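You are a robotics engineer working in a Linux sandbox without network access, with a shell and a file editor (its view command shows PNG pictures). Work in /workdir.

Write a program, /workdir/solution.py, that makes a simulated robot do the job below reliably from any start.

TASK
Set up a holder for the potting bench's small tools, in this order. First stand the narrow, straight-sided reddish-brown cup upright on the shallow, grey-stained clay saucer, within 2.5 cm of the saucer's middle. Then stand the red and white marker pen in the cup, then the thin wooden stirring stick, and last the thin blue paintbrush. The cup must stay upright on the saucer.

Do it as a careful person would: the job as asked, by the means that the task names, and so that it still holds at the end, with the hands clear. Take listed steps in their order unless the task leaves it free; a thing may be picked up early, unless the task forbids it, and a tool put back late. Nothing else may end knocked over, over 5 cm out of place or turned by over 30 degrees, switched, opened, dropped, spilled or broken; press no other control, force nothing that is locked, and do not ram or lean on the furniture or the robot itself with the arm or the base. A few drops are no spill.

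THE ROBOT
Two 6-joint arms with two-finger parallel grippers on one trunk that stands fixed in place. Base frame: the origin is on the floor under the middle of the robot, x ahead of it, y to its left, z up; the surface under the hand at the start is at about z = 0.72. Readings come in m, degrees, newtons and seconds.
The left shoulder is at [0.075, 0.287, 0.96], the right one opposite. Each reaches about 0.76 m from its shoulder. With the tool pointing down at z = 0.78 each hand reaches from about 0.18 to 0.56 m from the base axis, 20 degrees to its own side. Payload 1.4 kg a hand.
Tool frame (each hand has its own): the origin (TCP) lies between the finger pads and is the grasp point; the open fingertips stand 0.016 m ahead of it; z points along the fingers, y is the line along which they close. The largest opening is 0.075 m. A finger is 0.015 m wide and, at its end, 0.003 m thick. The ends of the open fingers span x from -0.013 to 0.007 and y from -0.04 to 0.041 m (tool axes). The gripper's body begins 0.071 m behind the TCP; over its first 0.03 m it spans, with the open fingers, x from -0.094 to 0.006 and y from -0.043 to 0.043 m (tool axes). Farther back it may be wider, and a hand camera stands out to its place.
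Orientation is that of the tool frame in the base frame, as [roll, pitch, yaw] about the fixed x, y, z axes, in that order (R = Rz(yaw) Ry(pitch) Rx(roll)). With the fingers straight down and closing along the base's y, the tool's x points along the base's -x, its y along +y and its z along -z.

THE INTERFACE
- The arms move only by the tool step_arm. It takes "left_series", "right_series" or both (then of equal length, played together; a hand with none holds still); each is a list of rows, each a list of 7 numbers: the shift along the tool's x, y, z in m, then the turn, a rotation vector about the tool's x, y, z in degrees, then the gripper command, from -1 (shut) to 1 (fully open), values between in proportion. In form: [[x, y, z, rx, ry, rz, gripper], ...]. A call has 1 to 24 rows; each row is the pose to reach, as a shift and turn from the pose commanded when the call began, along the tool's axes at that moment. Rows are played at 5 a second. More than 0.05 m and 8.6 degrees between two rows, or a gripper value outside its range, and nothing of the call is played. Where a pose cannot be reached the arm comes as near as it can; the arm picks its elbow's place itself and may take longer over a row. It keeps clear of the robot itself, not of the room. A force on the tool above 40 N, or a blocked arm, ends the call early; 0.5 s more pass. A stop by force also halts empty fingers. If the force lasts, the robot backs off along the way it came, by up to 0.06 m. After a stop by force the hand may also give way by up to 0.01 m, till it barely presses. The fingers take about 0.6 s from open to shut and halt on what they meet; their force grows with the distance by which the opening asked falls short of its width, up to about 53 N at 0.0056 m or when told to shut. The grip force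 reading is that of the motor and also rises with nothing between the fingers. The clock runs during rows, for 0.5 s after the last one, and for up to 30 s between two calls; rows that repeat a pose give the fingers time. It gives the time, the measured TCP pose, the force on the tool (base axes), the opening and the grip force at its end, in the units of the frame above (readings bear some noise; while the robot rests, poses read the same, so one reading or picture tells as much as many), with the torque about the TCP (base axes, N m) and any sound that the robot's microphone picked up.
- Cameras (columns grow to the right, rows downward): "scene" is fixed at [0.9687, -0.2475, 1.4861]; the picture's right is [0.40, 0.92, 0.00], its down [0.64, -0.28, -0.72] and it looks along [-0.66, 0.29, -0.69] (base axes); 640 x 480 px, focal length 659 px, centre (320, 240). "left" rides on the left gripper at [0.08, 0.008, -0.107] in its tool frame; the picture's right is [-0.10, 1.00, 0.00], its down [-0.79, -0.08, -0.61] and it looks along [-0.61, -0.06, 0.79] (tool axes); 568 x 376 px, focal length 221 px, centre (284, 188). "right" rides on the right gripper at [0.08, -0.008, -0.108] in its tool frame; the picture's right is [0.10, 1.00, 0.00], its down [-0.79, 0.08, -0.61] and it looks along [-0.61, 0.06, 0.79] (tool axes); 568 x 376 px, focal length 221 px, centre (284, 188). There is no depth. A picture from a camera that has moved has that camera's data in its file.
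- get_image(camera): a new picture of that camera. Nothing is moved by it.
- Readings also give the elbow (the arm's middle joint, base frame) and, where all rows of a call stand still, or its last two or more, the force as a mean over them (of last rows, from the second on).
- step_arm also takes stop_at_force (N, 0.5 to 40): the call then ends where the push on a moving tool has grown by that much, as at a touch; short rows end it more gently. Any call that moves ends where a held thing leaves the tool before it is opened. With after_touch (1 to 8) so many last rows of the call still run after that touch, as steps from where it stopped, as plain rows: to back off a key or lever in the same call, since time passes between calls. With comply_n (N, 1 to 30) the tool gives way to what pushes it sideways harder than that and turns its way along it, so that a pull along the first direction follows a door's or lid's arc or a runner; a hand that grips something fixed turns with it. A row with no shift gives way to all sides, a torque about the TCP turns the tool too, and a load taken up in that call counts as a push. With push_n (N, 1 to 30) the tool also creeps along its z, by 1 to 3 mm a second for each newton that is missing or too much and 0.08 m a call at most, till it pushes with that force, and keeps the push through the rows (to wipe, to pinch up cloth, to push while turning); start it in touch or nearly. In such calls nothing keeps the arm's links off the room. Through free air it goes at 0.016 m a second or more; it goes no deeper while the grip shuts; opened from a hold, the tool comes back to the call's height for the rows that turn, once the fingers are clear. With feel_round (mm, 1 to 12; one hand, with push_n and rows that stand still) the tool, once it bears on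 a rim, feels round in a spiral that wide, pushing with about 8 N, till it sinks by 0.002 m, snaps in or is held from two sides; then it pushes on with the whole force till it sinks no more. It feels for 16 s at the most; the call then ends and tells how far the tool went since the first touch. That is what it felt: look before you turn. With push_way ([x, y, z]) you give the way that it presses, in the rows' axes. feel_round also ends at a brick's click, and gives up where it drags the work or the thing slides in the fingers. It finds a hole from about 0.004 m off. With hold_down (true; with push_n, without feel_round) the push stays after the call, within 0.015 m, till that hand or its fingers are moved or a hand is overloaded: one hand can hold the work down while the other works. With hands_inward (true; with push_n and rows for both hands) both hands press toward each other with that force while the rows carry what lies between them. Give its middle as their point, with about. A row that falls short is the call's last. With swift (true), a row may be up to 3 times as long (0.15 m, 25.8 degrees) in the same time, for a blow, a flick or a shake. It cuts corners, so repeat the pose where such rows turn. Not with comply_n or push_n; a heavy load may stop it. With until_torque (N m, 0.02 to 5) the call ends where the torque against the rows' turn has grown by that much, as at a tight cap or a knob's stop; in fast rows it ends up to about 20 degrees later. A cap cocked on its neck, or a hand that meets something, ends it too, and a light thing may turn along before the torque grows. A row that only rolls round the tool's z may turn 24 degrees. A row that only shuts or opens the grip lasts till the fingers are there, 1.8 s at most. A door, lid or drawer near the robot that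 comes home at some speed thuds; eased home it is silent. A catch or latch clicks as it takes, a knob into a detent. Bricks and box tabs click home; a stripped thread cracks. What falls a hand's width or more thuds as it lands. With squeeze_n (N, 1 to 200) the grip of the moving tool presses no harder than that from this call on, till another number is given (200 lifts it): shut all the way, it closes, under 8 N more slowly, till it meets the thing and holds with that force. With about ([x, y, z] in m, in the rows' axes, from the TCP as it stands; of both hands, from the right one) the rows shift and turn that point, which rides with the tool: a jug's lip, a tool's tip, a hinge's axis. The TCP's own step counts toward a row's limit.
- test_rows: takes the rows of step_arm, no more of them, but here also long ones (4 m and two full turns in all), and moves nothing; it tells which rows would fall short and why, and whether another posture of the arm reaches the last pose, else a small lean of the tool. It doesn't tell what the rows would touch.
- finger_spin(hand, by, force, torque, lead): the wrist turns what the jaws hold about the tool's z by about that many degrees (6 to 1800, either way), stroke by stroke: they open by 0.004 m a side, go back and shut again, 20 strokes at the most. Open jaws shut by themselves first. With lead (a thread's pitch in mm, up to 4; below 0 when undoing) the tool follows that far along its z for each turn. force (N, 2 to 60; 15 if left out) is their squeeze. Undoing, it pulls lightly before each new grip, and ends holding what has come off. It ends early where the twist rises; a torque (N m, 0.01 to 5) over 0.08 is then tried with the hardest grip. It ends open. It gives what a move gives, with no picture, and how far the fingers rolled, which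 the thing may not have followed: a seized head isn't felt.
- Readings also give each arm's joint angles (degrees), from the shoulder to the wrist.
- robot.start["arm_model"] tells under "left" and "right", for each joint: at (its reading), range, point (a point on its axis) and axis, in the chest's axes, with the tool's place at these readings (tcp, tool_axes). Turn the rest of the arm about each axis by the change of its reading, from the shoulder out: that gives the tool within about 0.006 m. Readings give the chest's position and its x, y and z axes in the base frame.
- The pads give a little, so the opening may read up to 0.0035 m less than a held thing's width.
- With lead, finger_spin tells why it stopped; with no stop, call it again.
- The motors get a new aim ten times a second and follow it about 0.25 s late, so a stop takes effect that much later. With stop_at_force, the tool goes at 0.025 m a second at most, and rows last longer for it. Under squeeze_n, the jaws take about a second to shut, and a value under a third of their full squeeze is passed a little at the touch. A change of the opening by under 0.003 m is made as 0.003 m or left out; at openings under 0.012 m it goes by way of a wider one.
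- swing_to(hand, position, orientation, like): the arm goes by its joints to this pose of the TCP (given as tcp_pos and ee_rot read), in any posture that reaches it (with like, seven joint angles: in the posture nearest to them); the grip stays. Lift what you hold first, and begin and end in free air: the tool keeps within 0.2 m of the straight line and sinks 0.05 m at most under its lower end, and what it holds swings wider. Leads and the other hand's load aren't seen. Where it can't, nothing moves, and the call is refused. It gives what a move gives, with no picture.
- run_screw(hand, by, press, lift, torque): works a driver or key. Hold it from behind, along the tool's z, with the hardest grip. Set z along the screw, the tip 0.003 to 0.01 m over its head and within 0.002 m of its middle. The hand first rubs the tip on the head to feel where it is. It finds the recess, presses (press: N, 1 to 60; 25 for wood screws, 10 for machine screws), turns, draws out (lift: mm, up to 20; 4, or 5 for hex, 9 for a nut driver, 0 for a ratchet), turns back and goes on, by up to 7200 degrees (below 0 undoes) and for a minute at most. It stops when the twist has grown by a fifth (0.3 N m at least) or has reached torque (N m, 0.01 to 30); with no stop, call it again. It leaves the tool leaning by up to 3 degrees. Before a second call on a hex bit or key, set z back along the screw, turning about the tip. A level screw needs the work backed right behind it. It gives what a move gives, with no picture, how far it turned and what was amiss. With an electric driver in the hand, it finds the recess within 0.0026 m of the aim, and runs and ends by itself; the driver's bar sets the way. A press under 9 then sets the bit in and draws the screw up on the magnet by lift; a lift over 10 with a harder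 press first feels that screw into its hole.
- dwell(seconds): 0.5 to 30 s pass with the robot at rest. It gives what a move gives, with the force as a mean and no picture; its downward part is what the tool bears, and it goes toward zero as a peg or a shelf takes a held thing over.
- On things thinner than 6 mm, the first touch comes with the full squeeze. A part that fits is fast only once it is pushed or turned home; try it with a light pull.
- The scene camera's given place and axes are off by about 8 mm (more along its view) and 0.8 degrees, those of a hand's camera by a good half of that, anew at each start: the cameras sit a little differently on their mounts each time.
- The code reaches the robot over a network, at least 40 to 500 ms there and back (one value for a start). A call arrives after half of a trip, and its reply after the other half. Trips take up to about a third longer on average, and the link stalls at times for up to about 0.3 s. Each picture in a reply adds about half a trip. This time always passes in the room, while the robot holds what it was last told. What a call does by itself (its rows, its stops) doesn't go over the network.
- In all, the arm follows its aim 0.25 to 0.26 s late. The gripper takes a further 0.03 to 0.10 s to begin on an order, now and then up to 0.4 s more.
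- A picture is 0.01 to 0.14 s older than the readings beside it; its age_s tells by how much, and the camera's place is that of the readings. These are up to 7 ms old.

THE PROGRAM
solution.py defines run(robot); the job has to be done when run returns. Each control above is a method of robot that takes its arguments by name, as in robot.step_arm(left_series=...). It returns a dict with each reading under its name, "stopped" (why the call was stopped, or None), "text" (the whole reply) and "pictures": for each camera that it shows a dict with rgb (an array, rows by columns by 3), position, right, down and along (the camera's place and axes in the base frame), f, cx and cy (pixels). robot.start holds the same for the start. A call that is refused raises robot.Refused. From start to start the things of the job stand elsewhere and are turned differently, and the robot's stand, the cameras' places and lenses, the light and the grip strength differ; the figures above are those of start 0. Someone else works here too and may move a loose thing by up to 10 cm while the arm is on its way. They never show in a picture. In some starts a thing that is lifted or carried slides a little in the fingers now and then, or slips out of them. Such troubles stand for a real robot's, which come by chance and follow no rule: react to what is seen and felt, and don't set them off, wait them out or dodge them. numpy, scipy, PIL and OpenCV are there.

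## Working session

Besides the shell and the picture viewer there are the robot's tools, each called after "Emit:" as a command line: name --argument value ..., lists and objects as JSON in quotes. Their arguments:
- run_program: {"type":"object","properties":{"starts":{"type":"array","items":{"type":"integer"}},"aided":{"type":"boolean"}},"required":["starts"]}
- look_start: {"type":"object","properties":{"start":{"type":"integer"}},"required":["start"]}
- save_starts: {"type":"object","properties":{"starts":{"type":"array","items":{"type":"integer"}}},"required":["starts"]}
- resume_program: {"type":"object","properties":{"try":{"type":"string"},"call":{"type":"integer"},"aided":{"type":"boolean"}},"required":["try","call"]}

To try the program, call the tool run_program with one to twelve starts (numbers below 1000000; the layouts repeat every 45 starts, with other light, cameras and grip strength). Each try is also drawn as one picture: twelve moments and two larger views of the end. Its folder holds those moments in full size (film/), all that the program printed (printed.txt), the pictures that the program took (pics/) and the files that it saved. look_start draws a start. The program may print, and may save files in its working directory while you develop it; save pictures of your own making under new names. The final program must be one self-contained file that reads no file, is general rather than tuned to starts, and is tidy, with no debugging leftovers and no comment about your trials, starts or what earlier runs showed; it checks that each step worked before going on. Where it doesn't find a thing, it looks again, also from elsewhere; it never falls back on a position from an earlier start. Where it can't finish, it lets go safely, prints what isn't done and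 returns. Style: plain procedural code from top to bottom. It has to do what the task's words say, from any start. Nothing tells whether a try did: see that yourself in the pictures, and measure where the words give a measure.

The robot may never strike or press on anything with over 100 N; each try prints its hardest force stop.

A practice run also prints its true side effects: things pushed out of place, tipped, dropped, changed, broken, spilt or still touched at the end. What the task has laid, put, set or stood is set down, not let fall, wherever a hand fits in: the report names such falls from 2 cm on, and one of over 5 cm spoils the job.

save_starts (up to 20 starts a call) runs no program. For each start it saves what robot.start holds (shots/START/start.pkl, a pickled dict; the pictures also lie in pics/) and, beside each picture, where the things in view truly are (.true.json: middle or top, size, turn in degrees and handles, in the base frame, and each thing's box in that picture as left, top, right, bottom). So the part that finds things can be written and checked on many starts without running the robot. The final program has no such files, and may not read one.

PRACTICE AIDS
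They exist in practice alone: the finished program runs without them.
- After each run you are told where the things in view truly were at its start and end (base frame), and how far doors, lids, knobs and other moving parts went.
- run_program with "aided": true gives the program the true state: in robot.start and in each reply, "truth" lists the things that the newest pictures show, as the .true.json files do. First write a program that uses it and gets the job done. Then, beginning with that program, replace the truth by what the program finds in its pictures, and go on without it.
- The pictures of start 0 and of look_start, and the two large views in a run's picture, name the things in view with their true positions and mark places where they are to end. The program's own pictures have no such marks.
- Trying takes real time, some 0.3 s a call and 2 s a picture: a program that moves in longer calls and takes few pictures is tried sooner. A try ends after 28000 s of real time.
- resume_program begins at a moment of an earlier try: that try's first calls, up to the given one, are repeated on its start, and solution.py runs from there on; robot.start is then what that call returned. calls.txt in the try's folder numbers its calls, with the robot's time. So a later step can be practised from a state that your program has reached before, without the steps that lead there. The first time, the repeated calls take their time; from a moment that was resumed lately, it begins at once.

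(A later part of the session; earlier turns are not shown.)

View /workdir/tmp/a.png

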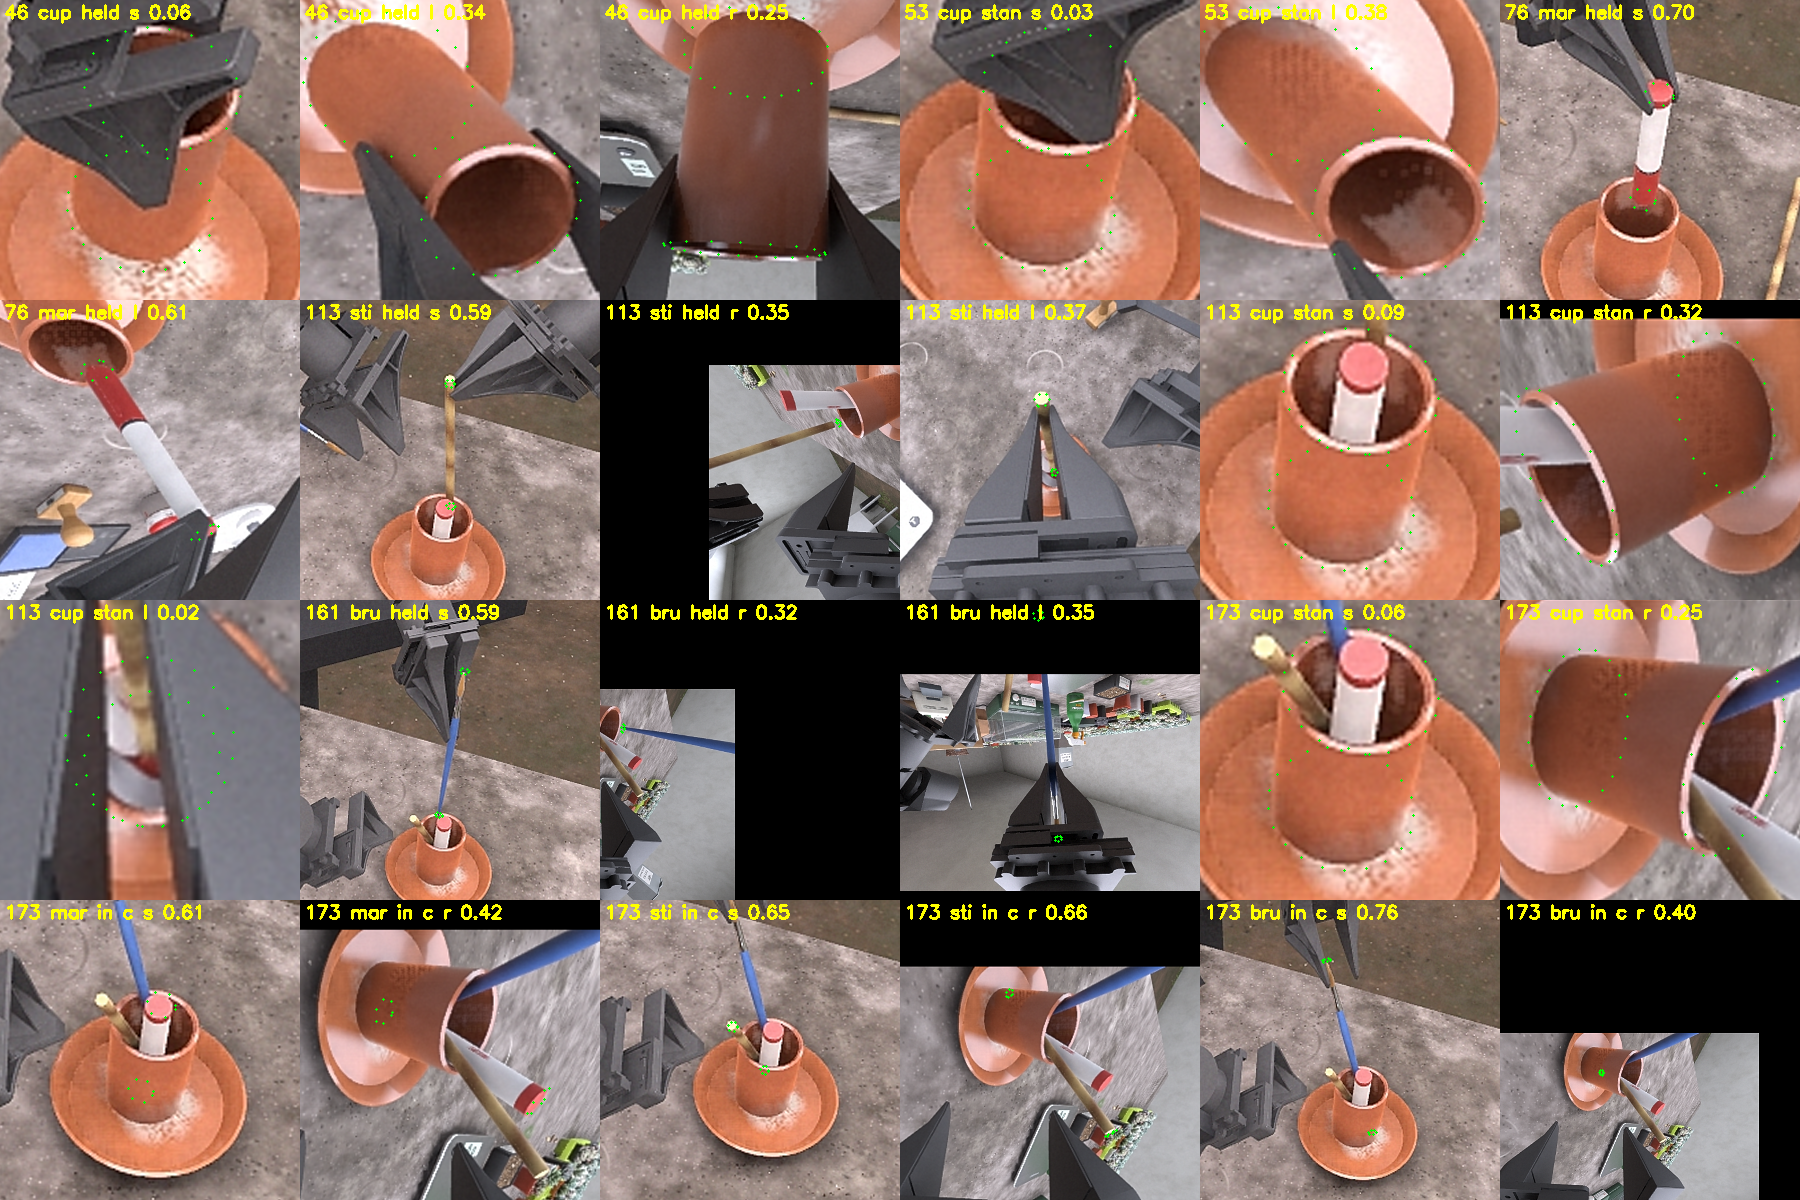

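```bash
cd /workdir; wc -l src/* dev/*; cat src/00_head.py src/10_pics.py src/20_bench.py
```

```text
  135 src/00_head.py
   86 src/10_pics.py
  157 src/20_bench.py
  174 src/30_things.py
   95 src/40_room.py
  106 src/50_motion.py
  199 src/60_plan.py
  215 src/70_job.py
   43 dev/ba.py
   15 dev/beam.py
   10 dev/beam2.py
    4 dev/build.sh
   30 dev/col1.py
    3 dev/core.py
   16 dev/exp1.py
   66 dev/fing.py
   12 dev/geom.py
   97 dev/hook.py
   51 dev/kin.py
   41 dev/lg.py
   29 dev/look1.py
   17 dev/look2.py
    2 dev/mk.sh
   34 dev/mot.py
   13 dev/reach1.py
   92 dev/reg.py
   13 dev/t_bare.py
   13 dev/t_find.py
   15 dev/t_kin.py
   15 dev/t_lens.py
   44 dev/t_plan.py
   34 dev/t_reg.py
    9 dev/truth.py
 1885 total
"""Stand the cup on the saucer, then the marker, the stick and the brush in the cup.

The bench's texture serves as a map: every hand picture is matched to it, which gives the
true pose of that hand whatever its motors read. Things are found by fitting their outlines
to the pictures, and every grasp and path is chosen among sampled ones for reach and room.
A thing's pose is its foot (the middle of one end) and its axis. Units are m and rad.
"""
from itertools import product
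from types import SimpleNamespace as Record

import cv2
import numpy as np
from scipy import ndimage
from scipy.linalg import block_diag
from scipy.optimize import least_squares
from scipy.spatial import ConvexHull
from scipy.spatial.distance import cdist
from scipy.spatial.transform import Rotation

BENCH = 0.72
UP = np.array([0.0, 0.0, 1.0])
HANDS = ("left", "right")
OTHER = {"left": "right", "right": "left"}
DEG = np.pi / 180
RNG = np.random.default_rng(0)


# ---------------------------------------------------------------- geometry and kinematics

ARM_BASE = {"left": np.array([0.06, 0.3, 0.96]), "right": np.array([0.06, -0.3, 0.96])}
SHOULDER, UPPER_ARM, FOREARM, FOREARM_KINK, WRIST_LINK = 0.02, 0.264, 0.2522, 13.76 * DEG, 0.074
WRIST_TO_TCP = np.array([0.044, 0.0, 0.1663])
JOINT_LOW = np.array([-148, -88, 26, -88, -82, -118]) * DEG
JOINT_HIGH = np.array([148, 118, 175, 88, 82, 118]) * DEG
FULL_OPENING = 0.075


def dot(a, b):
    return np.einsum("...i,...i->...", a, b)


def norm(v):
    return np.sqrt(dot(v, v))


def unit(v):
    return v / np.maximum(norm(v), 1e-9)[..., None]


def turn(rotvec):
    return Rotation.from_rotvec(rotvec).as_matrix()


def rotvec(R):
    return Rotation.from_matrix(R).as_rotvec()


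def apply(R, v):
    return np.einsum("...ij,...j->...i", R, v)


def heading(angle):
    """The level unit vector at that azimuth."""
    return np.stack([np.cos(angle), np.sin(angle), np.zeros_like(angle)], -1)


def azimuth(v):
    return np.arctan2(v[..., 1], v[..., 0])


def triad(first, second):
    """Axes, as columns: along the first direction, toward the second one, and across both."""
    third = unit(np.cross(first, second))
    return np.stack(np.broadcast_arrays(first, np.cross(third, first), third), -1)


def forward(hand, q):
    """TCP position, tool axes, and the shoulder, elbow, fourth joint, wrist and fifth axis."""
    q1, q2, q3, q4, q5, q6 = (q[..., i, None] for i in range(6))
    out, side = heading(q1[..., 0]), heading(q1[..., 0] + np.pi / 2)

    def link(angle):
        return np.sin(angle) * out + np.cos(angle) * UP

    pitch = q2 + q3 + q4
    shoulder = ARM_BASE[hand] + SHOULDER * out
    elbow = shoulder + UPPER_ARM * link(q2)
    fourth = elbow + FOREARM * link(q2 + q3 - FOREARM_KINK)
    wrist = fourth + WRIST_LINK * link(pitch)
    z = np.cos(q5) * link(pitch) + np.sin(q5) * side
    fifth_axis = link(pitch + np.pi / 2)
    x = np.cos(q6) * fifth_axis + np.sin(q6) * np.cross(z, fifth_axis)
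    R = np.stack([x, np.cross(z, x), z], -1)
    return wrist + R @ WRIST_TO_TCP, R, (shoulder, elbow, fourth, wrist, fifth_axis)


def inverse(hand, p, R):
    """Elbow-up joint angles. Out of reach, the third one falls below its range."""
    wrist = p - R @ WRIST_TO_TCP - ARM_BASE[hand]
    q1 = azimuth(wrist)
    out, side = heading(q1), heading(q1 + np.pi / 2)
    x, z = R[..., 0], R[..., 2]
    q5 = np.arcsin(np.clip(dot(z, side), -1, 1))
    pitch = np.arctan2(dot(z, out), z[..., 2]) % (2 * np.pi)
    fifth_axis = np.cos(pitch)[..., None] * out - np.sin(pitch)[..., None] * UP
    q6 = np.arctan2(dot(x, np.cross(z, fifth_axis)), dot(x, fifth_axis))
    far = dot(wrist, out) - SHOULDER - WRIST_LINK * np.sin(pitch)
    high = wrist[..., 2] - WRIST_LINK * np.cos(pitch)
    cosine = (far**2 + high**2 - UPPER_ARM**2 - FOREARM**2) / (2 * UPPER_ARM * FOREARM)
    bend = np.arccos(np.clip(cosine, -1, 1))
    q2 = np.arctan2(far, high) - np.arctan2(FOREARM * np.sin(bend), UPPER_ARM + FOREARM * np.cos(bend))
    q3 = bend + FOREARM_KINK
    return np.stack([q1, q2, q3, pitch - q2 - q3, q5, q6], -1)


def joint_room(q):
    return np.minimum(q - JOINT_LOW, JOINT_HIGH - q).min(-1)


def pose_gap(pose, start):
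    """Shift and rotation vector, in base axes, from one pose to another."""
    return np.concatenate([pose[0] - start[0], rotvec(pose[1] @ np.swapaxes(start[1], -1, -2))], -1)


def displaced(pose, gap):
    return pose[0] + gap[..., :3], turn(gap[..., 3:]) @ pose[1]


def raised(pose, height):
    return pose[0] + height * UP, pose[1]


def jacobian(hand, q):
    pose = forward(hand, q)
    return np.stack([pose_gap(forward(hand, q + step), pose) for step in 1e-5 * np.eye(6)], -1) / 1e-5
# ---------------------------------------------------------------- pictures

RED, CLAY, WOOD, BLUE, WHITE, LIGHT = range(6)
HUES = ((0, 16, 0.45), (-32, 24, 0.25), (-74, 36, 0.18), (120, 35, 0.25))  # hue, half width, full chroma
GUTTER = 3
GRIPPER_IN_PICTURE = np.array([[205, 130], [365, 130], [510, 255], [460, 376], [110, 376], [60, 255]])


def project(camera, points):
    seen = (points - camera.t) @ camera.R
    return camera.centre + camera.f * seen[..., :2] / np.maximum(seen[..., 2:], 1e-4)


def back_project(camera, pixels, height=BENCH):
    """Where the pixels' rays meet a level plane; rays that miss it end far away."""
    flat = (pixels - camera.centre) / camera.f
    rays = np.concatenate([flat, np.ones_like(flat[..., :1])], -1) @ camera.R.T
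    return camera.t + rays * (height - camera.t[2]) / np.minimum(rays[..., 2:], -1e-3)


def shifted(camera, change):
    """The camera moved by a shift and a rotation vector."""
    return Record(t=camera.t + change[:3], R=turn(change[3:6]) @ camera.R, f=camera.f, centre=camera.centre)


def in_work_area(points):
    return (points[..., 0] > 0.1) & (points[..., 0] < 0.9) & (np.abs(points[..., 1]) < 0.7)


def make_view(name, picture):
    """A picture as colour maps, white-balanced on the bench, with the pose of its camera."""
    axes = np.stack([picture["right"], picture["down"], picture["along"]], 1)
    view = Record(name=name, t=np.array(picture["position"], float), R=Rotation.from_matrix(axes).as_matrix(),
                  f=picture["f"], centre=np.array([picture["cx"], picture["cy"]]) - 0.5)
    rgb = cv2.GaussianBlur(picture["rgb"].astype(np.float32), (0, 0), 0.5) + 8
    rows, columns = view.shape = rgb.shape[:2]
    view.open = np.ones(view.shape, np.uint8)
    if name in HANDS:
        cv2.fillPoly(view.open, [GRIPPER_IN_PICTURE], 0)
    grey = rgb.mean(2)
    colour = np.log(np.dstack([rgb[..., 0] / rgb[..., 1], rgb[..., 2] / rgb[..., 1], grey]))
    middling = (grey > 100) & (grey < 215)
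    pixels = np.dstack(np.meshgrid(np.arange(columns), np.arange(rows)))
    bench = middling & (view.open > 0) & in_work_area(back_project(view, pixels))
    sample = colour[bench if bench.sum() > 2000 else grey >= np.median(grey)][::7]
    white = np.median(sample, 0)
    off_white = norm(sample[:, :2] - white[:2])
    white = np.median(sample[off_white <= np.median(off_white)], 0)
    a, b, light = np.moveaxis(colour - white, -1, 0)
    hue, chroma = np.degrees(np.arctan2(b, a)), np.hypot(a, b)
    maps = [np.clip(2 - 2 * np.abs(hue - middle) / half, 0, 1) * np.clip((chroma - 0.04) / full, 0, 1)
            for middle, half, full in HUES]
    maps[WOOD] *= np.clip(3 + 4 * light, 0, 1)
    maps.append(np.clip(light / 0.35, 0, 1) * np.clip(2 - chroma / 0.17, 0, 1))
    maps.append(light)
    view.maps = np.stack(maps).astype(np.float32)
    view.softened = {}
    blurred = cv2.GaussianBlur(colour - white, (0, 0), 0.9)
    bare = (norm(blurred[..., :2]) < 0.11) & (blurred[..., 2] > -0.65) & (grey < 240) & (view.open > 0)
    view.bare = cv2.morphologyEx(bare.astype(np.uint8), cv2.MORPH_CLOSE, np.ones((3, 3), np.uint8))
    return view


def read_maps(view, pixels, channel, blur):
    """The colour maps at those pixels, one channel for each column; NaN outside the picture."""
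    if blur not in view.softened:
        maps = [cv2.GaussianBlur(m, (0, 0), blur) if blur else m for m in view.maps]
        view.softened[blur] = np.vstack([np.pad(m, GUTTER, constant_values=np.nan) for m in maps])
    rows, columns = view.shape
    u = np.clip(pixels[..., 0], -2, columns + 1) + GUTTER
    v = np.clip(pixels[..., 1], -2, rows + 1) + GUTTER + channel * (rows + 2 * GUTTER)
    return cv2.remap(view.softened[blur], u.astype(np.float32), v.astype(np.float32), cv2.INTER_LINEAR)


def climb(score, x, spread, blurs=(2, 2, 1, 1, 0, 0, 0), tries=200):
    """Maximise score(candidates, blur) by sampling ever closer round the best ones."""
    spread = np.diag(np.square(spread))
    for blur in blurs:
        candidates = RNG.multivariate_normal(x, spread, tries, method="cholesky")
        candidates[0] = x
        best = candidates[np.argsort(-score(candidates, blur))[:max(10, tries // 40)]]
        x = np.average(best, 0, 0.75 ** np.arange(len(best)))
        spread = 0.2 * spread + 0.7 * np.cov(best.T)
    return x, score(x[None], 0)[0]




# ---------------------------------------------------------------- where the hands truly are

MAP_STEP = 0.0015
MAP = np.stack(np.meshgrid(np.arange(0.03, 0.95, MAP_STEP), np.arange(-0.7, 0.7, MAP_STEP), BENCH, indexing="ij"), -1)[:, :, 0]
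MATCH_ERROR = 0.0006
JOINT_OFFSET = np.array([1, 1, 1, 3, 3, 3]) * DEG
JOINT_PLAY = np.array([0.2, 0.3, 0.3, 0.5, 0.5, 0.5]) * DEG
POSE_PLAY = np.repeat([0.002, 0.3 * DEG], 3)
FINGER_BACK = np.array([(12, 2.3), (7, 3.2), (0, 4.5), (-11, 6.4), (-20, 9.6), (-32, 14.5), (-44, 19.5)]) / 1000  # z, thickness
FINGER_SLOPE = np.array([(-8, 12.6), (-12, 8.2), (-16, 3.7), (-20, -1.5), (-27, -12.4), (-34, -23)]) / 1000  # x, z


def flatten(view):
    """The bench's fine texture as seen from straight above, and where the view shows it."""
    sight = MAP - view.t
    depth = sight @ view.R[:, 2]
    pixels = project(view, MAP).astype(np.float32)
    seen = cv2.remap(cv2.erode(view.bare, np.ones((5, 5), np.uint8)), pixels, None, cv2.INTER_NEAREST) > 0
    seen &= (depth > 0.02) & (-sight[..., 2] > 0.3 * norm(sight))
    sharp, soft = (cv2.remap(m, pixels, None, cv2.INTER_LINEAR)
                   for m in (view.maps[LIGHT], cv2.GaussianBlur(view.maps[LIGHT], (0, 0), 1.1)))
    softness = np.clip((MAP_STEP * view.f / np.maximum(depth, 0.02) - 1) / 1.5, 0, 1).astype(np.float32)
    weight = seen.astype(np.float32)
    light = (sharp + softness * (soft - sharp)) * weight
    fine, coarse = (cv2.GaussianBlur(light, (0, 0), s) / np.maximum(cv2.GaussianBlur(weight, (0, 0), s), 1e-3) for s in (1, 7))
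    return Record(texture=(fine - coarse) * weight, seen=seen)


def extend_map(w, view):
    part = flatten(view)
    new = part.seen & ~w.map.seen
    w.map.texture[new], w.map.seen[new] = part.texture[new], True


def match_patches(w, view, half, reach, stride):
    """Where patches of the view seem to lie on the bench, and where the map has them."""
    part = flatten(view)
    filled, mapped = (cv2.blur(m.seen.astype(np.float32), (2 * half + 1,) * 2) for m in (part, w.map))
    edge = half + reach
    pairs = []
    for i, j in np.argwhere(((filled > 0.85) & (mapped > 0.6))[edge:-edge:stride, edge:-edge:stride]) * stride + edge:
        likeness = cv2.matchTemplate(w.map.texture[i - edge:i + edge + 1, j - edge:j + edge + 1],
                                     part.texture[i - half:i + half + 1, j - half:j + half + 1], cv2.TM_CCOEFF_NORMED)
        _, peak, _, (b, a) = cv2.minMaxLoc(likeness)
        if peak > 0.45 and 0 < min(a, b) and max(a, b) < 2 * reach:
            before, after = likeness[[a - 1, a], [b, b - 1]], likeness[[a + 1, a], [b, b + 1]]
            shift = np.array([a, b]) - reach + (before - after) / (2 * (before + after) - 4 * peak - 1e-9)
            pairs.append([MAP[i, j], MAP[i, j] + np.r_[shift * MAP_STEP, 0]])
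    return np.reshape(pairs, (-1, 2, 3)).swapaxes(0, 1)


def gap_covariance(hand, first, second):
    """How the gaps between read and true pose go together; each row is a posture and its age."""
    near = np.exp(-norm(first[:, None] - second[None]) / 1.5)
    joints = JOINT_OFFSET**2 + near[..., None] * JOINT_PLAY**2
    blocks = np.einsum("aik,abk,bjk->aibj", jacobian(hand, first[:, :6]), joints, jacobian(hand, second[:, :6]))
    return blocks.reshape(6 * len(first), -1) + np.kron(near, np.diag(POSE_PLAY**2))


def sighted_postures(arm):
    return np.array([np.r_[view.q, 0.03 * age] for age, view in enumerate(reversed(arm.sights))])[::-1]


def expected_gap(arm, q):
    """The gap from read to true pose at those motor angles, as the matched pictures imply."""
    if not arm.sights:
        return np.zeros_like(q)
    known = sighted_postures(arm)
    doubt = gap_covariance(arm.hand, known, known) + block_diag(*(view.doubt for view in arm.sights))
    weights = np.linalg.solve(doubt, np.concatenate([view.gap for view in arm.sights]))
    asked = np.pad(q.reshape(-1, 6), ((0, 0), (0, 1)))
    return (gap_covariance(arm.hand, asked, known) @ weights).reshape(q.shape)


def true_pose(arm):
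    return displaced(forward(arm.hand, arm.q), expected_gap(arm, arm.q))


def motor_angles(arm, pose):
    q = inverse(arm.hand, *pose)
    for _ in range(3):
        q = inverse(arm.hand, *displaced(pose, -expected_gap(arm, q)))
    return q


def place_camera(arm, view, gap):
    p, R = displaced(forward(arm.hand, view.q), gap)
    view.t, view.R = p + R @ arm.lens, R @ arm.mount[1]


def match_errors(arm, view, gap, points):
    place_camera(arm, view, gap)
    return (back_project(view, view.matched) - points)[:, :2].ravel() / MATCH_ERROR


def register(w, arm, view):
    """Place a hand's picture on the map. If it shows enough of the bench, it counts as a sight of the hand."""
    gap = guess = expected_gap(arm, view.q)
    for half, reach, stride in ((18, 36, 16), (14, 10, 12), (12, 4, 10))[len(arm.sights) > 2:]:
        place_camera(arm, view, gap)
        seeming, points = match_patches(w, view, half, reach, stride)
        agree = np.zeros(len(points), bool)
        if len(points) >= 10:
            agree = cv2.findHomography(seeming[:, :2], points[:, :2], cv2.RANSAC, reach * 0.0001 + 0.0012)[1][:, 0] > 0
        if agree.sum() < 10:
            break
        view.matched, view.points = project(view, seeming[agree]), points[agree]
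        solved = least_squares(lambda x: np.r_[match_errors(arm, view, x, view.points), (x - guess) / (10 * POSE_PLAY)],
                               gap, loss="soft_l1", x_scale=POSE_PLAY)
        gap = solved.x
    view.exact = agree.sum() >= max(30, len(agree) / 2)
    if view.exact:
        view.gap, view.doubt = gap, 6 * np.linalg.inv(solved.jac.T @ solved.jac) + np.diag((0.15 * POSE_PLAY) ** 2)
        arm.sights.append(view)
    place_camera(arm, view, expected_gap(arm, view.q))


def find_lens(arm, views):
    """The camera's true place in the tool frame, from the outline of the open fingers."""
    probes = []
    for side in (1, -1):
        face = side * FULL_OPENING / 2
        probes += [[(0.007, face + side * thickness, z), (0, side, 0.3)] for z, thickness in FINGER_BACK]
        probes += [[(x, face + side * 0.0005, z), (0, -side, 0)] for x, z in FINGER_SLOPE]
        probes += [[(0.007, face + side * 0.0015, 0.015), (0.6, 0, 0.8)]]
    points, outward = np.swapaxes(probes, 0, 1)
    camera = Record(t=np.zeros(3), R=arm.mount[1], f=views[0].f, centre=views[0].centre)
    outward = unit(project(camera, points - arm.lens + 1e-4 * outward) - project(camera, points - arm.lens))

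    def score(lens, blur):
        pixels, step = project(camera, points - lens[:, None]), (1.2 + blur) * outward
        contrast = [read_maps(view, pixels + step, LIGHT, blur) - read_maps(view, pixels - step, LIGHT, blur) for view in views]
        return np.clip(contrast, -0.2, 0.7).mean((0, 2)) - 0.002 * norm((lens - arm.mount[0]) / 0.005) ** 2

    return climb(score, arm.mount[0], [0.006] * 3, tries=1000)[0]


def true_up_scene_camera(w, scene):
    """The scene camera's pose at which the hands' pictures agree with a flat bench and with the arms."""
    arms = [arm for arm in w.arms.values() if arm.sights]
    sights = [(arm, view, project(scene, view.points)) for arm in arms for view in arm.sights]
    doubt = block_diag(*(gap_covariance(arm.hand, sighted_postures(arm), sighted_postures(arm)) for arm in arms))
    whiten = np.linalg.inv(np.linalg.cholesky(block_diag(np.diag(np.repeat([0.01, 0.8 * DEG], 3) ** 2), doubt)))

    def errors(x):
        camera = shifted(scene, x[:6])
        matches = [match_errors(arm, view, gap, back_project(camera, pixels)) / 2
                   for (arm, view, pixels), gap in zip(sights, x[6:].reshape(-1, 6))]
        return np.concatenate([whiten @ x] + matches)

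    x = least_squares(errors, np.concatenate([np.zeros(6)] + [view.gap for _, view, _ in sights]), x_scale=0.003).x
    for (arm, view, _), gap in zip(sights, x[6:].reshape(-1, 6)):
        view.gap = gap
        place_camera(arm, view, gap)
    return shifted(scene, x[:6])
```

```bash
cd /workdir; cat src/30_things.py src/40_room.py src/50_motion.py
```

```text
# ---------------------------------------------------------------- finding things

def sides(start, end, radii, count, channel, weight=1.0):
    """Outline samples (height, radius, angle, channel, weight) along both sides of a round body."""
    return [(start + (end - start) * k, np.interp(k, (0, 1), radii), angle, channel, weight)
            for k in (np.arange(count) + 0.5) / count for angle in (0, np.pi)]


def arc(height, radius, first, last, count, channel, weight=1.0):
    """Outline samples on a circle; 90 degrees is where it bulges toward the top in a picture."""
    return [(height, radius, angle * DEG, channel, weight) for angle in np.linspace(first, last, count)]


def shape(length, radius, tint, tint_at, outline):
    outline = np.array(outline, np.float32)
    outline[:, 4] /= np.abs(outline[:, 4]).sum()
    return Record(length=length, radius=radius, tint=tint, tint_at=tint_at, outline=outline.T)


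CUP_BORE, CUP_FLOOR, SAUCER_FLOOR = 0.026, 0.005, 0.005
SHAPES = {
    "cup": shape(0.08, 0.03, CLAY, 0.05,
                 sides(0.005, 0.078, (0.03, 0.03), 8, CLAY) + arc(0.079, 0.03, 15, 165, 9, CLAY)
                 + arc(0.001, 0.03, 200, 340, 7, CLAY, 0.7) + arc(0.08, CUP_BORE, 10, 350, 18, LIGHT, -0.7)),
    "saucer": shape(0.02, 0.07, CLAY, 0.01,
                    arc(0.02, 0.07, -20, 200, 24, CLAY) + arc(0.02, 0.07, 210, 330, 10, CLAY, 0.3)
                    + arc(0.02, 0.07, 205, 335, 12, LIGHT, 0.7)),
    "marker": shape(0.135, 0.009, RED, 0.022,
                    sides(0.003, 0.044, (0.009, 0.009), 5, RED) + sides(0.05, 0.126, (0.0085, 0.0085), 7, WHITE, 0.8)
                    + sides(0.129, 0.135, (0.007, 0.007), 1, RED) + arc(0.001, 0.007, 240, 300, 3, RED)
                    + arc(0.135, 0.006, 60, 120, 3, RED)),
    "stick": shape(0.181, 0.004, WOOD, 0.09,
                   sides(0, 0.181, (0.004, 0.004), 16, WOOD) + arc(0, 0.003, 270, 270, 1, WOOD, 3)
                   + arc(0.181, 0.003, 90, 90, 1, WOOD, 3)),
    "brush": shape(0.225, 0.0045, BLUE, 0.09,
                   sides(0, 0.13, (0.0017, 0.0045), 11, BLUE) + sides(0.13, 0.165, (0.0045, 0.0037), 4, BLUE)
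                   + sides(0.199, 0.217, (0.003, 0.002), 2, WOOD) + arc(0, 0.001, 270, 270, 1, BLUE, 2)
                   + arc(0.165, 0.001, 90, 90, 1, BLUE, 4)),
}
RODS = ("marker", "stick", "brush")


def outline_score(name, foot, axis, view, blur, above=0.0):
    """How well each pose's outline above that height parts the thing's colours from the rest, from 0 to about 1."""
    height, radius, angle, channel, weight = SHAPES[name].outline
    weight = weight * (foot[:, 2:] + height * axis[:, 2:] > above)
    foot, axis = ((foot - view.t) @ view.R).astype(np.float32), (axis @ view.R).astype(np.float32)
    middle = foot + axis * (SHAPES[name].length / 2)
    sight, across = unit(middle), unit(np.cross(axis, middle))
    endwise = dot(axis, sight)[:, None]
    upward = unit(axis - endwise * sight)
    bulge = np.cross(axis, across)
    bulge *= np.where(dot(bulge, upward) < 0, -1, 1).astype(np.float32)[:, None]
    cos, sin = np.cos(angle), np.sin(angle)
    is_side = np.abs(sin) < 1e-3
    tangent = 1 / np.sqrt(np.maximum(1 - (radius / np.maximum(np.abs(dot(foot, bulge)), 1e-3)[:, None]) ** 2, 0.5))
    sideways = radius * cos * np.where(is_side, tangent, 1)
    flat_cos = cos * (np.abs(endwise) + 0.05)
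    step = (1.3 + 1.2 * blur) * middle[:, 2:] / view.f
    pair = []
    for reach in (-np.minimum(step, np.where(is_side, radius, 1)), step):
        reach = reach / np.hypot(flat_cos, sin)
        x, y, z = (foot[:, i, None] + height * axis[:, i, None] + (sideways + reach * flat_cos) * across[:, i, None]
                   + radius * sin * bulge[:, i, None] + reach * sin * upward[:, i, None] for i in range(3))
        scale = view.f / np.maximum(z, 1e-4)
        pair.append(read_maps(view, np.dstack([x * scale, y * scale]) + view.centre, channel, blur))
    inside, outside = pair
    contrast = np.where(channel == LIGHT, np.clip(2.5 * (inside - outside), -1, 1), inside - 1.4 * outside)
    return dot(np.nan_to_num(contrast), weight) / np.maximum(np.abs(weight).sum(1), 0.3)


def fit(name, state, views, to_pose, starts, spread, penalty, keep, above=0.0):
    """The pose to_pose(x) that fits all views best, searched from the most promising starts."""
    def score(x, blur):
        foot, axis = to_pose(x)
        return sum(outline_score(name, foot, axis, view, blur, above) for view in views) - penalty(x)

    rough = np.concatenate([score(starts[i:i + 4000], 2) for i in range(0, len(starts), 4000)])
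    found = []
    for _ in range(keep):
        x = starts[np.argmax(rough)]
        found.append(climb(score, x, spread))
        rough[norm((starts - x) / spread) < 3] = -np.inf
    x, total = climb(score, max(found, key=lambda f: f[1])[0], 0.4 * np.array(spread), (1, 0, 0, 0, 0))
    foot, axis = to_pose(x[None])
    quality = max(outline_score(name, foot, axis, view, 0, above)[0] for view in views)
    return Record(foot=foot[0], axis=axis[0], state=state, quality=quality, total=total)


def fit_near(name, state, views, to_pose, x, doubt, spread):
    """The best pose within about that doubt of x; what the views leave open stays as it is."""
    starts = x + RNG.normal(size=(3000, len(x))) * doubt * RNG.uniform(0.3, 2, (3000, 1))
    return fit(name, state, views, to_pose, starts, spread, lambda y: 0.02 * np.log1p(((y - x) / doubt) ** 2).sum(1), 2)


def flipped(name, thing):
    return Record(foot=thing.foot + SHAPES[name].length * thing.axis, axis=-thing.axis, state=thing.state)


def tinted_spots(name, views, height, count):
    """Random points on a level plane that show the thing's main colour in one of the views."""
    spots = [np.array([[0.4, 0.0, height]])]
    for view in views:
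        tint = view.maps[SHAPES[name].tint]
        if name in RODS:
            tint = tint - cv2.GaussianBlur(tint, (0, 0), 10)
        points = back_project(view, np.argwhere(tint > 0.3)[:, ::-1], height)
        spots.append(points[in_work_area(points)])
    spots = np.unique(np.round(np.concatenate(spots) / 0.002), axis=0) * 0.002
    return spots[RNG.integers(len(spots), size=count)]


def find_lying(name, views, near=None):
    """A thing that lies on the bench, anywhere or close to a pose."""
    body, spread = SHAPES[name], [0.005, 0.005, 0.04]

    def to_pose(x):
        axis = heading(x[:, 2])
        return np.c_[x[:, :2], np.full(len(x), BENCH + body.radius)] - body.tint_at * axis, axis

    if near:
        x = np.r_[(near.foot + body.tint_at * near.axis)[:2], azimuth(near.axis)]
        return fit_near(name, "lying", views, to_pose, x, [0.004, 0.004, 0.03], spread)
    starts = np.c_[tinted_spots(name, views, BENCH + body.radius, 30000)[:, :2], RNG.uniform(-np.pi, np.pi, 30000)]
    return fit(name, "lying", views, to_pose, starts, spread, lambda x: 0, 6)


def find_standing(name, views, saucer=None, near=None):
    """The cup or the saucer, upright, anywhere or close to a pose."""
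    def to_pose(x):
        on_saucer = norm(x - saucer.foot[:2]) < 0.05 if saucer else np.zeros(len(x))
        return np.c_[x, BENCH + SAUCER_FLOOR * on_saucer], np.tile(UP, (len(x), 1))

    if near:
        return fit_near(name, "standing", views, to_pose, near.foot[:2], [0.006, 0.006], [0.004, 0.004])
    starts = tinted_spots(name, views, BENCH + SHAPES[name].tint_at, 12000)[:, :2]
    starts = starts + RNG.normal(size=starts.shape) * SHAPES[name].radius / 3
    return fit(name, "standing", views, to_pose, starts, [0.004, 0.004], lambda x: 0, 4)


def find_in_cup(name, views, cup):
    """A rod that stands in the cup either way up, from the part that shows above the rim."""
    body, depth = SHAPES[name], SHAPES["cup"].length - CUP_FLOOR

    def to_pose(x):
        foot = cup.foot + np.c_[x[:, :2], CUP_FLOOR + np.abs(x[:, 4])]
        axis = unit(np.c_[x[:, 2:4] - x[:, :2], depth - np.abs(x[:, 4])])
        flip = x[:, 5:] > 0
        return foot + flip * body.length * axis, np.where(flip, -axis, axis)

    def penalty(x):
        outside = np.maximum(np.maximum(norm(x[:, :2]), norm(x[:, 2:4])) + body.radius - CUP_BORE - 0.002, 0)
        return 60 * outside + 8 * np.abs(x[:, 4])

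    offsets = heading(RNG.uniform(0, 2 * np.pi, (4000, 2)))[..., :2] * RNG.uniform(0, 1, (4000, 2, 1)) ** 0.3
    starts = np.c_[offsets.reshape(-1, 4) * (CUP_BORE - body.radius), np.zeros(4000), RNG.choice([-1, 1], 4000)]
    return fit(name, "in cup", views, to_pose, starts, [0.004] * 4 + [0.002, 0.01], penalty, 4,
               cup.foot[2] + SHAPES["cup"].length + 0.003)


def find_in_hand(load, pose, views, above=0.0):
    """The load near where it is thought to be; it may have slid along itself or swung between the pads."""
    p, R = pose
    foot, axis = p + R @ load.foot, R @ load.axis
    frame = triad(axis, R[:, 1])

    def to_pose(x):
        swing = turn(x[:, 3:] @ frame[:, 1:].T)
        return p + swing @ (foot - p) + x[:, :3] @ frame.T, swing @ axis

    doubt = np.array([0.006, 0.003, 0.003, 0.08, 0.02])
    starts = RNG.normal(size=(6000, 5)) * doubt * RNG.uniform(0.3, [3, 1.5, 1.5, 3, 1.5], (6000, 5))
    return fit(load.name, "held", views, to_pose, starts, [0.004, 0.002, 0.002, 0.03, 0.015],
               lambda x: 0.02 * np.log1p((x / doubt) ** 2).sum(1) + 0.01 * ((x / doubt)[:, [1, 2, 4]] ** 2).sum(1), 3, above)


# ---------------------------------------------------------------- room for the arms

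VOXEL = 0.008
VOXELS = np.stack(np.meshgrid(np.arange(0.04, 0.95, VOXEL), np.arange(-0.7, 0.7, VOXEL), np.arange(BENCH, 1.1, VOXEL),
                              indexing="ij"), -1).astype(np.float32)
BEAM_FRONT, BEAM_SIDE, BEAM_TOP = 0.172, 0.43, 0.865
HOME_ZONE = np.array([(0, -0.48), (0.38, -0.46), (0.46, -0.3), (0.46, 0.3), (0.38, 0.46), (0, 0.48)])
FINGER_SPHERES = [(x, thickness / 2, z, radius) for z, thickness, radius, xs in (  # in mm, from a finger's inner face
    (12, 2.5, 2.5, (-4, 0, 4)), (5, 3.6, 3.5, (-10, -3.5, 3)), (-4, 5, 4.5, (-17, -7, 2.5)), (-16, 8, 6.5, (-24, -11.5, 0.5)),
    (-30, 14, 9, (-33, -17, -2)), (-46, 20, 12, (-52, -29, -5)), (-66, 26, 15, (-80, -56, -32, -8))) for x in xs]
BODY_SPHERES = [(x, y, -88, 20) for x in (-76, -44, -12) for y in (-32, 0, 32)] + [
    (-44, 0, -120, 35), (-44, 0, -160, 40), (-85, 0, -108, 20), (20, 0, -115, 18), (52, 0, -122, 18), (88, 0, -120, 26)]
HAND_SPHERES = np.array([(x, side * y, z, radius, side * 1000) for x, y, z, radius in FINGER_SPHERES for side in (1, -1)]
                        + [sphere + (0,) for sphere in BODY_SPHERES]) / 1000
LINK_RADII = np.array([0.042, 0.045, 0.04, 0.04, 0.05, 0.045])


def inside_hull(points, spots):
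    sides = ConvexHull(points).equations
    return (spots @ sides[:, :2].T + sides[:, 2]).max(-1) < 0


def map_obstacles(w, views):
    """Distances to the robot's beam and to all on the bench that the views cannot see past.

    The things of the job are left out, and a wall keeps the arms between the robot and them.
    """
    columns = VOXELS[:, :, 0, :2]
    levels = np.zeros(columns.shape[:2])
    if views:
        free = np.zeros(VOXELS.shape[:3], bool)
        for view in views:
            pixels = project(view, VOXELS).reshape(len(VOXELS), -1, 2)
            bare = cv2.remap(view.bare, pixels.astype(np.float32), None, cv2.INTER_NEAREST) > 0
            free |= (bare & in_work_area(back_project(view, pixels))).reshape(free.shape)
        levels = np.where(free.any(2), free.argmax(2), free.shape[2])
        matched = np.concatenate([view.points[:, :2] for arm in w.arms.values() for view in arm.sights])
        levels[~inside_hull(np.r_[matched, 5 * matched], columns) | (levels < 2)] = 0
        zone = [HOME_ZONE]
        for name, thing in w.things.items():
            levels[distance_to(name, thing, VOXELS).min(2) < 0.02] = 0
            ends = thing.foot + np.outer([0, SHAPES[name].length], thing.axis)
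            zone += [(end + 0.15 * heading(np.arange(12) * 30 * DEG))[:, :2] for end in ends]
        levels[~inside_hull(np.concatenate(zone), columns)] = free.shape[2]
    solid = np.arange(VOXELS.shape[2]) < levels[..., None]
    x, y, z = np.moveaxis(VOXELS, -1, 0)
    solid |= (np.abs(y) < BEAM_SIDE) & ((x < BEAM_FRONT) & (z < BEAM_TOP) | (x < 0.05) & (np.abs(y) < 0.06))
    w.distances = ndimage.distance_transform_edt(~solid) * VOXEL - VOXEL / 2


def distance_to(name, thing, points):
    """From a thing's bounding cylinder; below zero inside it."""
    body = SHAPES[name]
    along = (points - thing.foot) @ thing.axis
    radial = norm(points - thing.foot - along[..., None] * thing.axis) - body.radius
    axial = np.abs(along - body.length / 2) - body.length / 2
    return np.hypot(np.maximum(radial, 0), np.maximum(axial, 0)) + np.minimum(np.maximum(radial, axial), 0)


def arm_spheres(hand, q, opening, load=None):
    """Centres and radii of spheres that cover the arm and what it holds."""
    p, R, (shoulder, elbow, fourth, wrist, fifth_axis) = forward(hand, q)
    centres = HAND_SPHERES[:, :3] + np.outer(HAND_SPHERES[:, 4], [0, opening / 2, 0])
    radii = HAND_SPHERES[:, 3]
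    if load:
        body = SHAPES[load.name]
        ring = body.radius * heading(np.arange(6) * 60 * DEG) @ triad(load.axis, np.array([0.0, 1.0, 0.0]))[:, [1, 2, 0]].T
        skin = np.concatenate([load.foot + k * body.length * load.axis + ring for k in np.linspace(0, 1, 9)])
        centres, radii = np.r_[centres, skin], np.r_[radii, np.full(len(skin), 0.008)]
    links = [wrist - 0.04 * fifth_axis, fourth, (2 * fourth + elbow) / 3, (fourth + 2 * elbow) / 3, elbow, (elbow + shoulder) / 2]
    centres = np.concatenate([p[..., None, :] + centres @ np.swapaxes(R, -1, -2), np.stack(links, -2)], -2)
    return centres, np.r_[radii, LINK_RADII]


def present_spheres(arm):
    return arm_spheres(arm.hand, inverse(arm.hand, *true_pose(arm)), arm.opening, arm.load)


def room(w, hand, q, opening, others, load=None, taking=None):
    """The arm's least clearance at each posture: 0 is a touch and 1 is comfortable, more for bigger parts.

    While a thing is being taken, that thing does not count and the fingertips may touch the bench.
    """
    centres, radii = arm_spheres(hand, q, opening, load)
    gaps = np.where((radii < 0.007) & bool(taking), 1, centres[..., 2] - BENCH - 0.7 * np.maximum(radii - 0.015, 0))
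    cells = np.moveaxis(centres - VOXELS[0, 0, 0], -1, 0) / VOXEL
    gaps = np.minimum(gaps, ndimage.map_coordinates(w.distances, cells, order=1, mode="nearest"))
    for name, thing in w.things.items():
        if name != taking and not (load and name == load.name):
            gaps = np.minimum(gaps, distance_to(name, thing, centres))
    from_others = cdist(centres.reshape(-1, 3), others[0]) - others[1] - 0.015
    gaps = np.minimum(gaps, from_others.min(1).reshape(gaps.shape))
    return ((gaps - radii) / (0.005 + 0.5 * radii)).min(-1)


# ---------------------------------------------------------------- moving and looking

ROW_SHIFT, ROW_TURN = 0.03, 5.5 * DEG
JOINT_LAG = np.array([0.2, 0.7, 0.6, 0.45, 0.25, 0.3]) * DEG
SQUEEZE = 22


class Trouble(Exception):
    """A step cannot go on as planned."""


def read_pose(reply, hand):
    return np.array(reply[hand + "_tcp_pos"]), Rotation.from_euler("xyz", reply[hand + "_ee_rot"], degrees=True).as_matrix()


def note_reply(w, reply):
    w.reply = reply
    for hand, arm in w.arms.items():
        arm.q, arm.width = inverse(hand, *read_pose(reply, hand)), reply[hand + "_grip_width"]


def take_aim(w, arm):
    """Make the pose that the arm is in its commanded pose, from which rows are counted."""
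    position, orientation, joints = (list(w.reply[arm.hand + key]) for key in ("_tcp_pos", "_ee_rot", "_joint angles"))
    arm.aim = inverse(arm.hand, *read_pose(w.reply, arm.hand))
    note_reply(w, w.robot.swing_to(hand=arm.hand, position=position, orientation=orientation, like=joints))


def play(w, arm, aims):
    """Command those motor angles as rows, with the arm's present grip."""
    p0, R0, _ = forward(arm.hand, arm.aim)
    p, R, _ = forward(arm.hand, aims)
    grip = 2 * arm.opening / FULL_OPENING - 1
    rows = np.c_[(p - p0) @ R0, rotvec(R0.T @ R) / DEG, np.full(len(p), grip)]
    note_reply(w, w.robot.step_arm(**{arm.hand + "_series": rows.tolist()}, squeeze_n=SQUEEZE))
    arm.aim = aims[-1]
    reason = w.reply["stopped"]
    if not reason and np.abs(arm.aim - arm.q).max() > 6 * DEG:
        reason = "it fell short"
    if reason:
        take_aim(w, arm)
        raise Trouble(f"the {arm.hand} arm stopped: {reason}")
    if arm.load and not holds(arm, arm.load.name):
        raise Trouble(f"the {arm.load.name} slipped out of the fingers")


def holds(arm, name):
    diameter = 2 * SHAPES[name].radius
    return max(0.002, diameter - 0.009) < arm.width < diameter + 0.005


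def set_grip(w, arm, opening):
    arm.opening = opening
    play(w, arm, np.tile(arm.aim, (3, 1)))


def straight_line(start, end, count=30):
    return displaced(start, np.linspace(0, 1, count)[:, None] * pose_gap(end, start))


def glide(w, arm, poses, pace=1.0, touching=False):
    """Ease the true tool along those poses, leading each joint by the lag that its friction causes."""
    path = motor_angles(arm, poses)
    if joint_room(path).min() < -8 * DEG:
        raise Trouble(f"the {arm.hand} arm cannot reach")
    path += np.linspace(1, 0, len(path))[:, None] * (arm.q - path[0])
    steps = pose_gap(forward(arm.hand, path[1:]), forward(arm.hand, path[:-1]))
    effort = np.r_[0, np.cumsum(np.maximum(norm(steps[:, :3]) / ROW_SHIFT, norm(steps[:, 3:]) / ROW_TURN) + 1e-9)] / pace
    marks = np.linspace(0, effort[-1], int(effort[-1] / 13) + 2)
    for begin, end in zip(marks, marks[1:]):
        share = np.linspace(0, 1, int(1.5 * (end - begin)) + 4)[1:]
        at = begin + (end - begin) * share**2 * (3 - 2 * share)
        q = np.stack([np.interp(at, effort, joint) for joint in path.T], 1)
        way = (q[-1] > (q[len(q) // 2] if len(q) > 5 else arm.q)).astype(int), np.arange(6)
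        moves = np.abs(q - arm.q).max(0) > 0.12 * DEG
        lag = arm.aim - arm.q
        lag = lag + np.minimum(np.arange(1, len(q) + 1) / 2, 1)[:, None] * np.where(moves, arm.lag[way] - lag, 0)
        play(w, arm, np.r_[q + lag, (q + lag)[-1:]])
        if not touching:
            arm.lag[way] = np.where(moves, np.clip(arm.aim - arm.q, -3 * JOINT_LAG, 3 * JOINT_LAG), arm.lag[way])


def move_straight(w, arm, pose, pace=0.3, tolerance=np.inf, touching=False):
    """Move the true tool there in a straight line, and correct it until it is within the tolerance."""
    for _ in range(4):
        glide(w, arm, straight_line(true_pose(arm), pose), pace, touching)
        if norm(true_pose(arm)[0] - pose[0]) < tolerance:
            break


def look(w, *cameras):
    """New views, with the true poses of their cameras."""
    views = []
    for name in cameras:
        view = make_view(name, w.robot.get_image(camera=name)["pictures"][name])
        if name == "scene":
            view.t, view.R, view.exact = w.scene.t, w.scene.R, True
        else:
            arm = w.arms[name]
            R = view.R @ arm.mount[1].T
            arm.q = view.q = inverse(name, view.t - R @ arm.mount[0], R)
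            register(w, arm, view)
        views.append(view)
    return views
```

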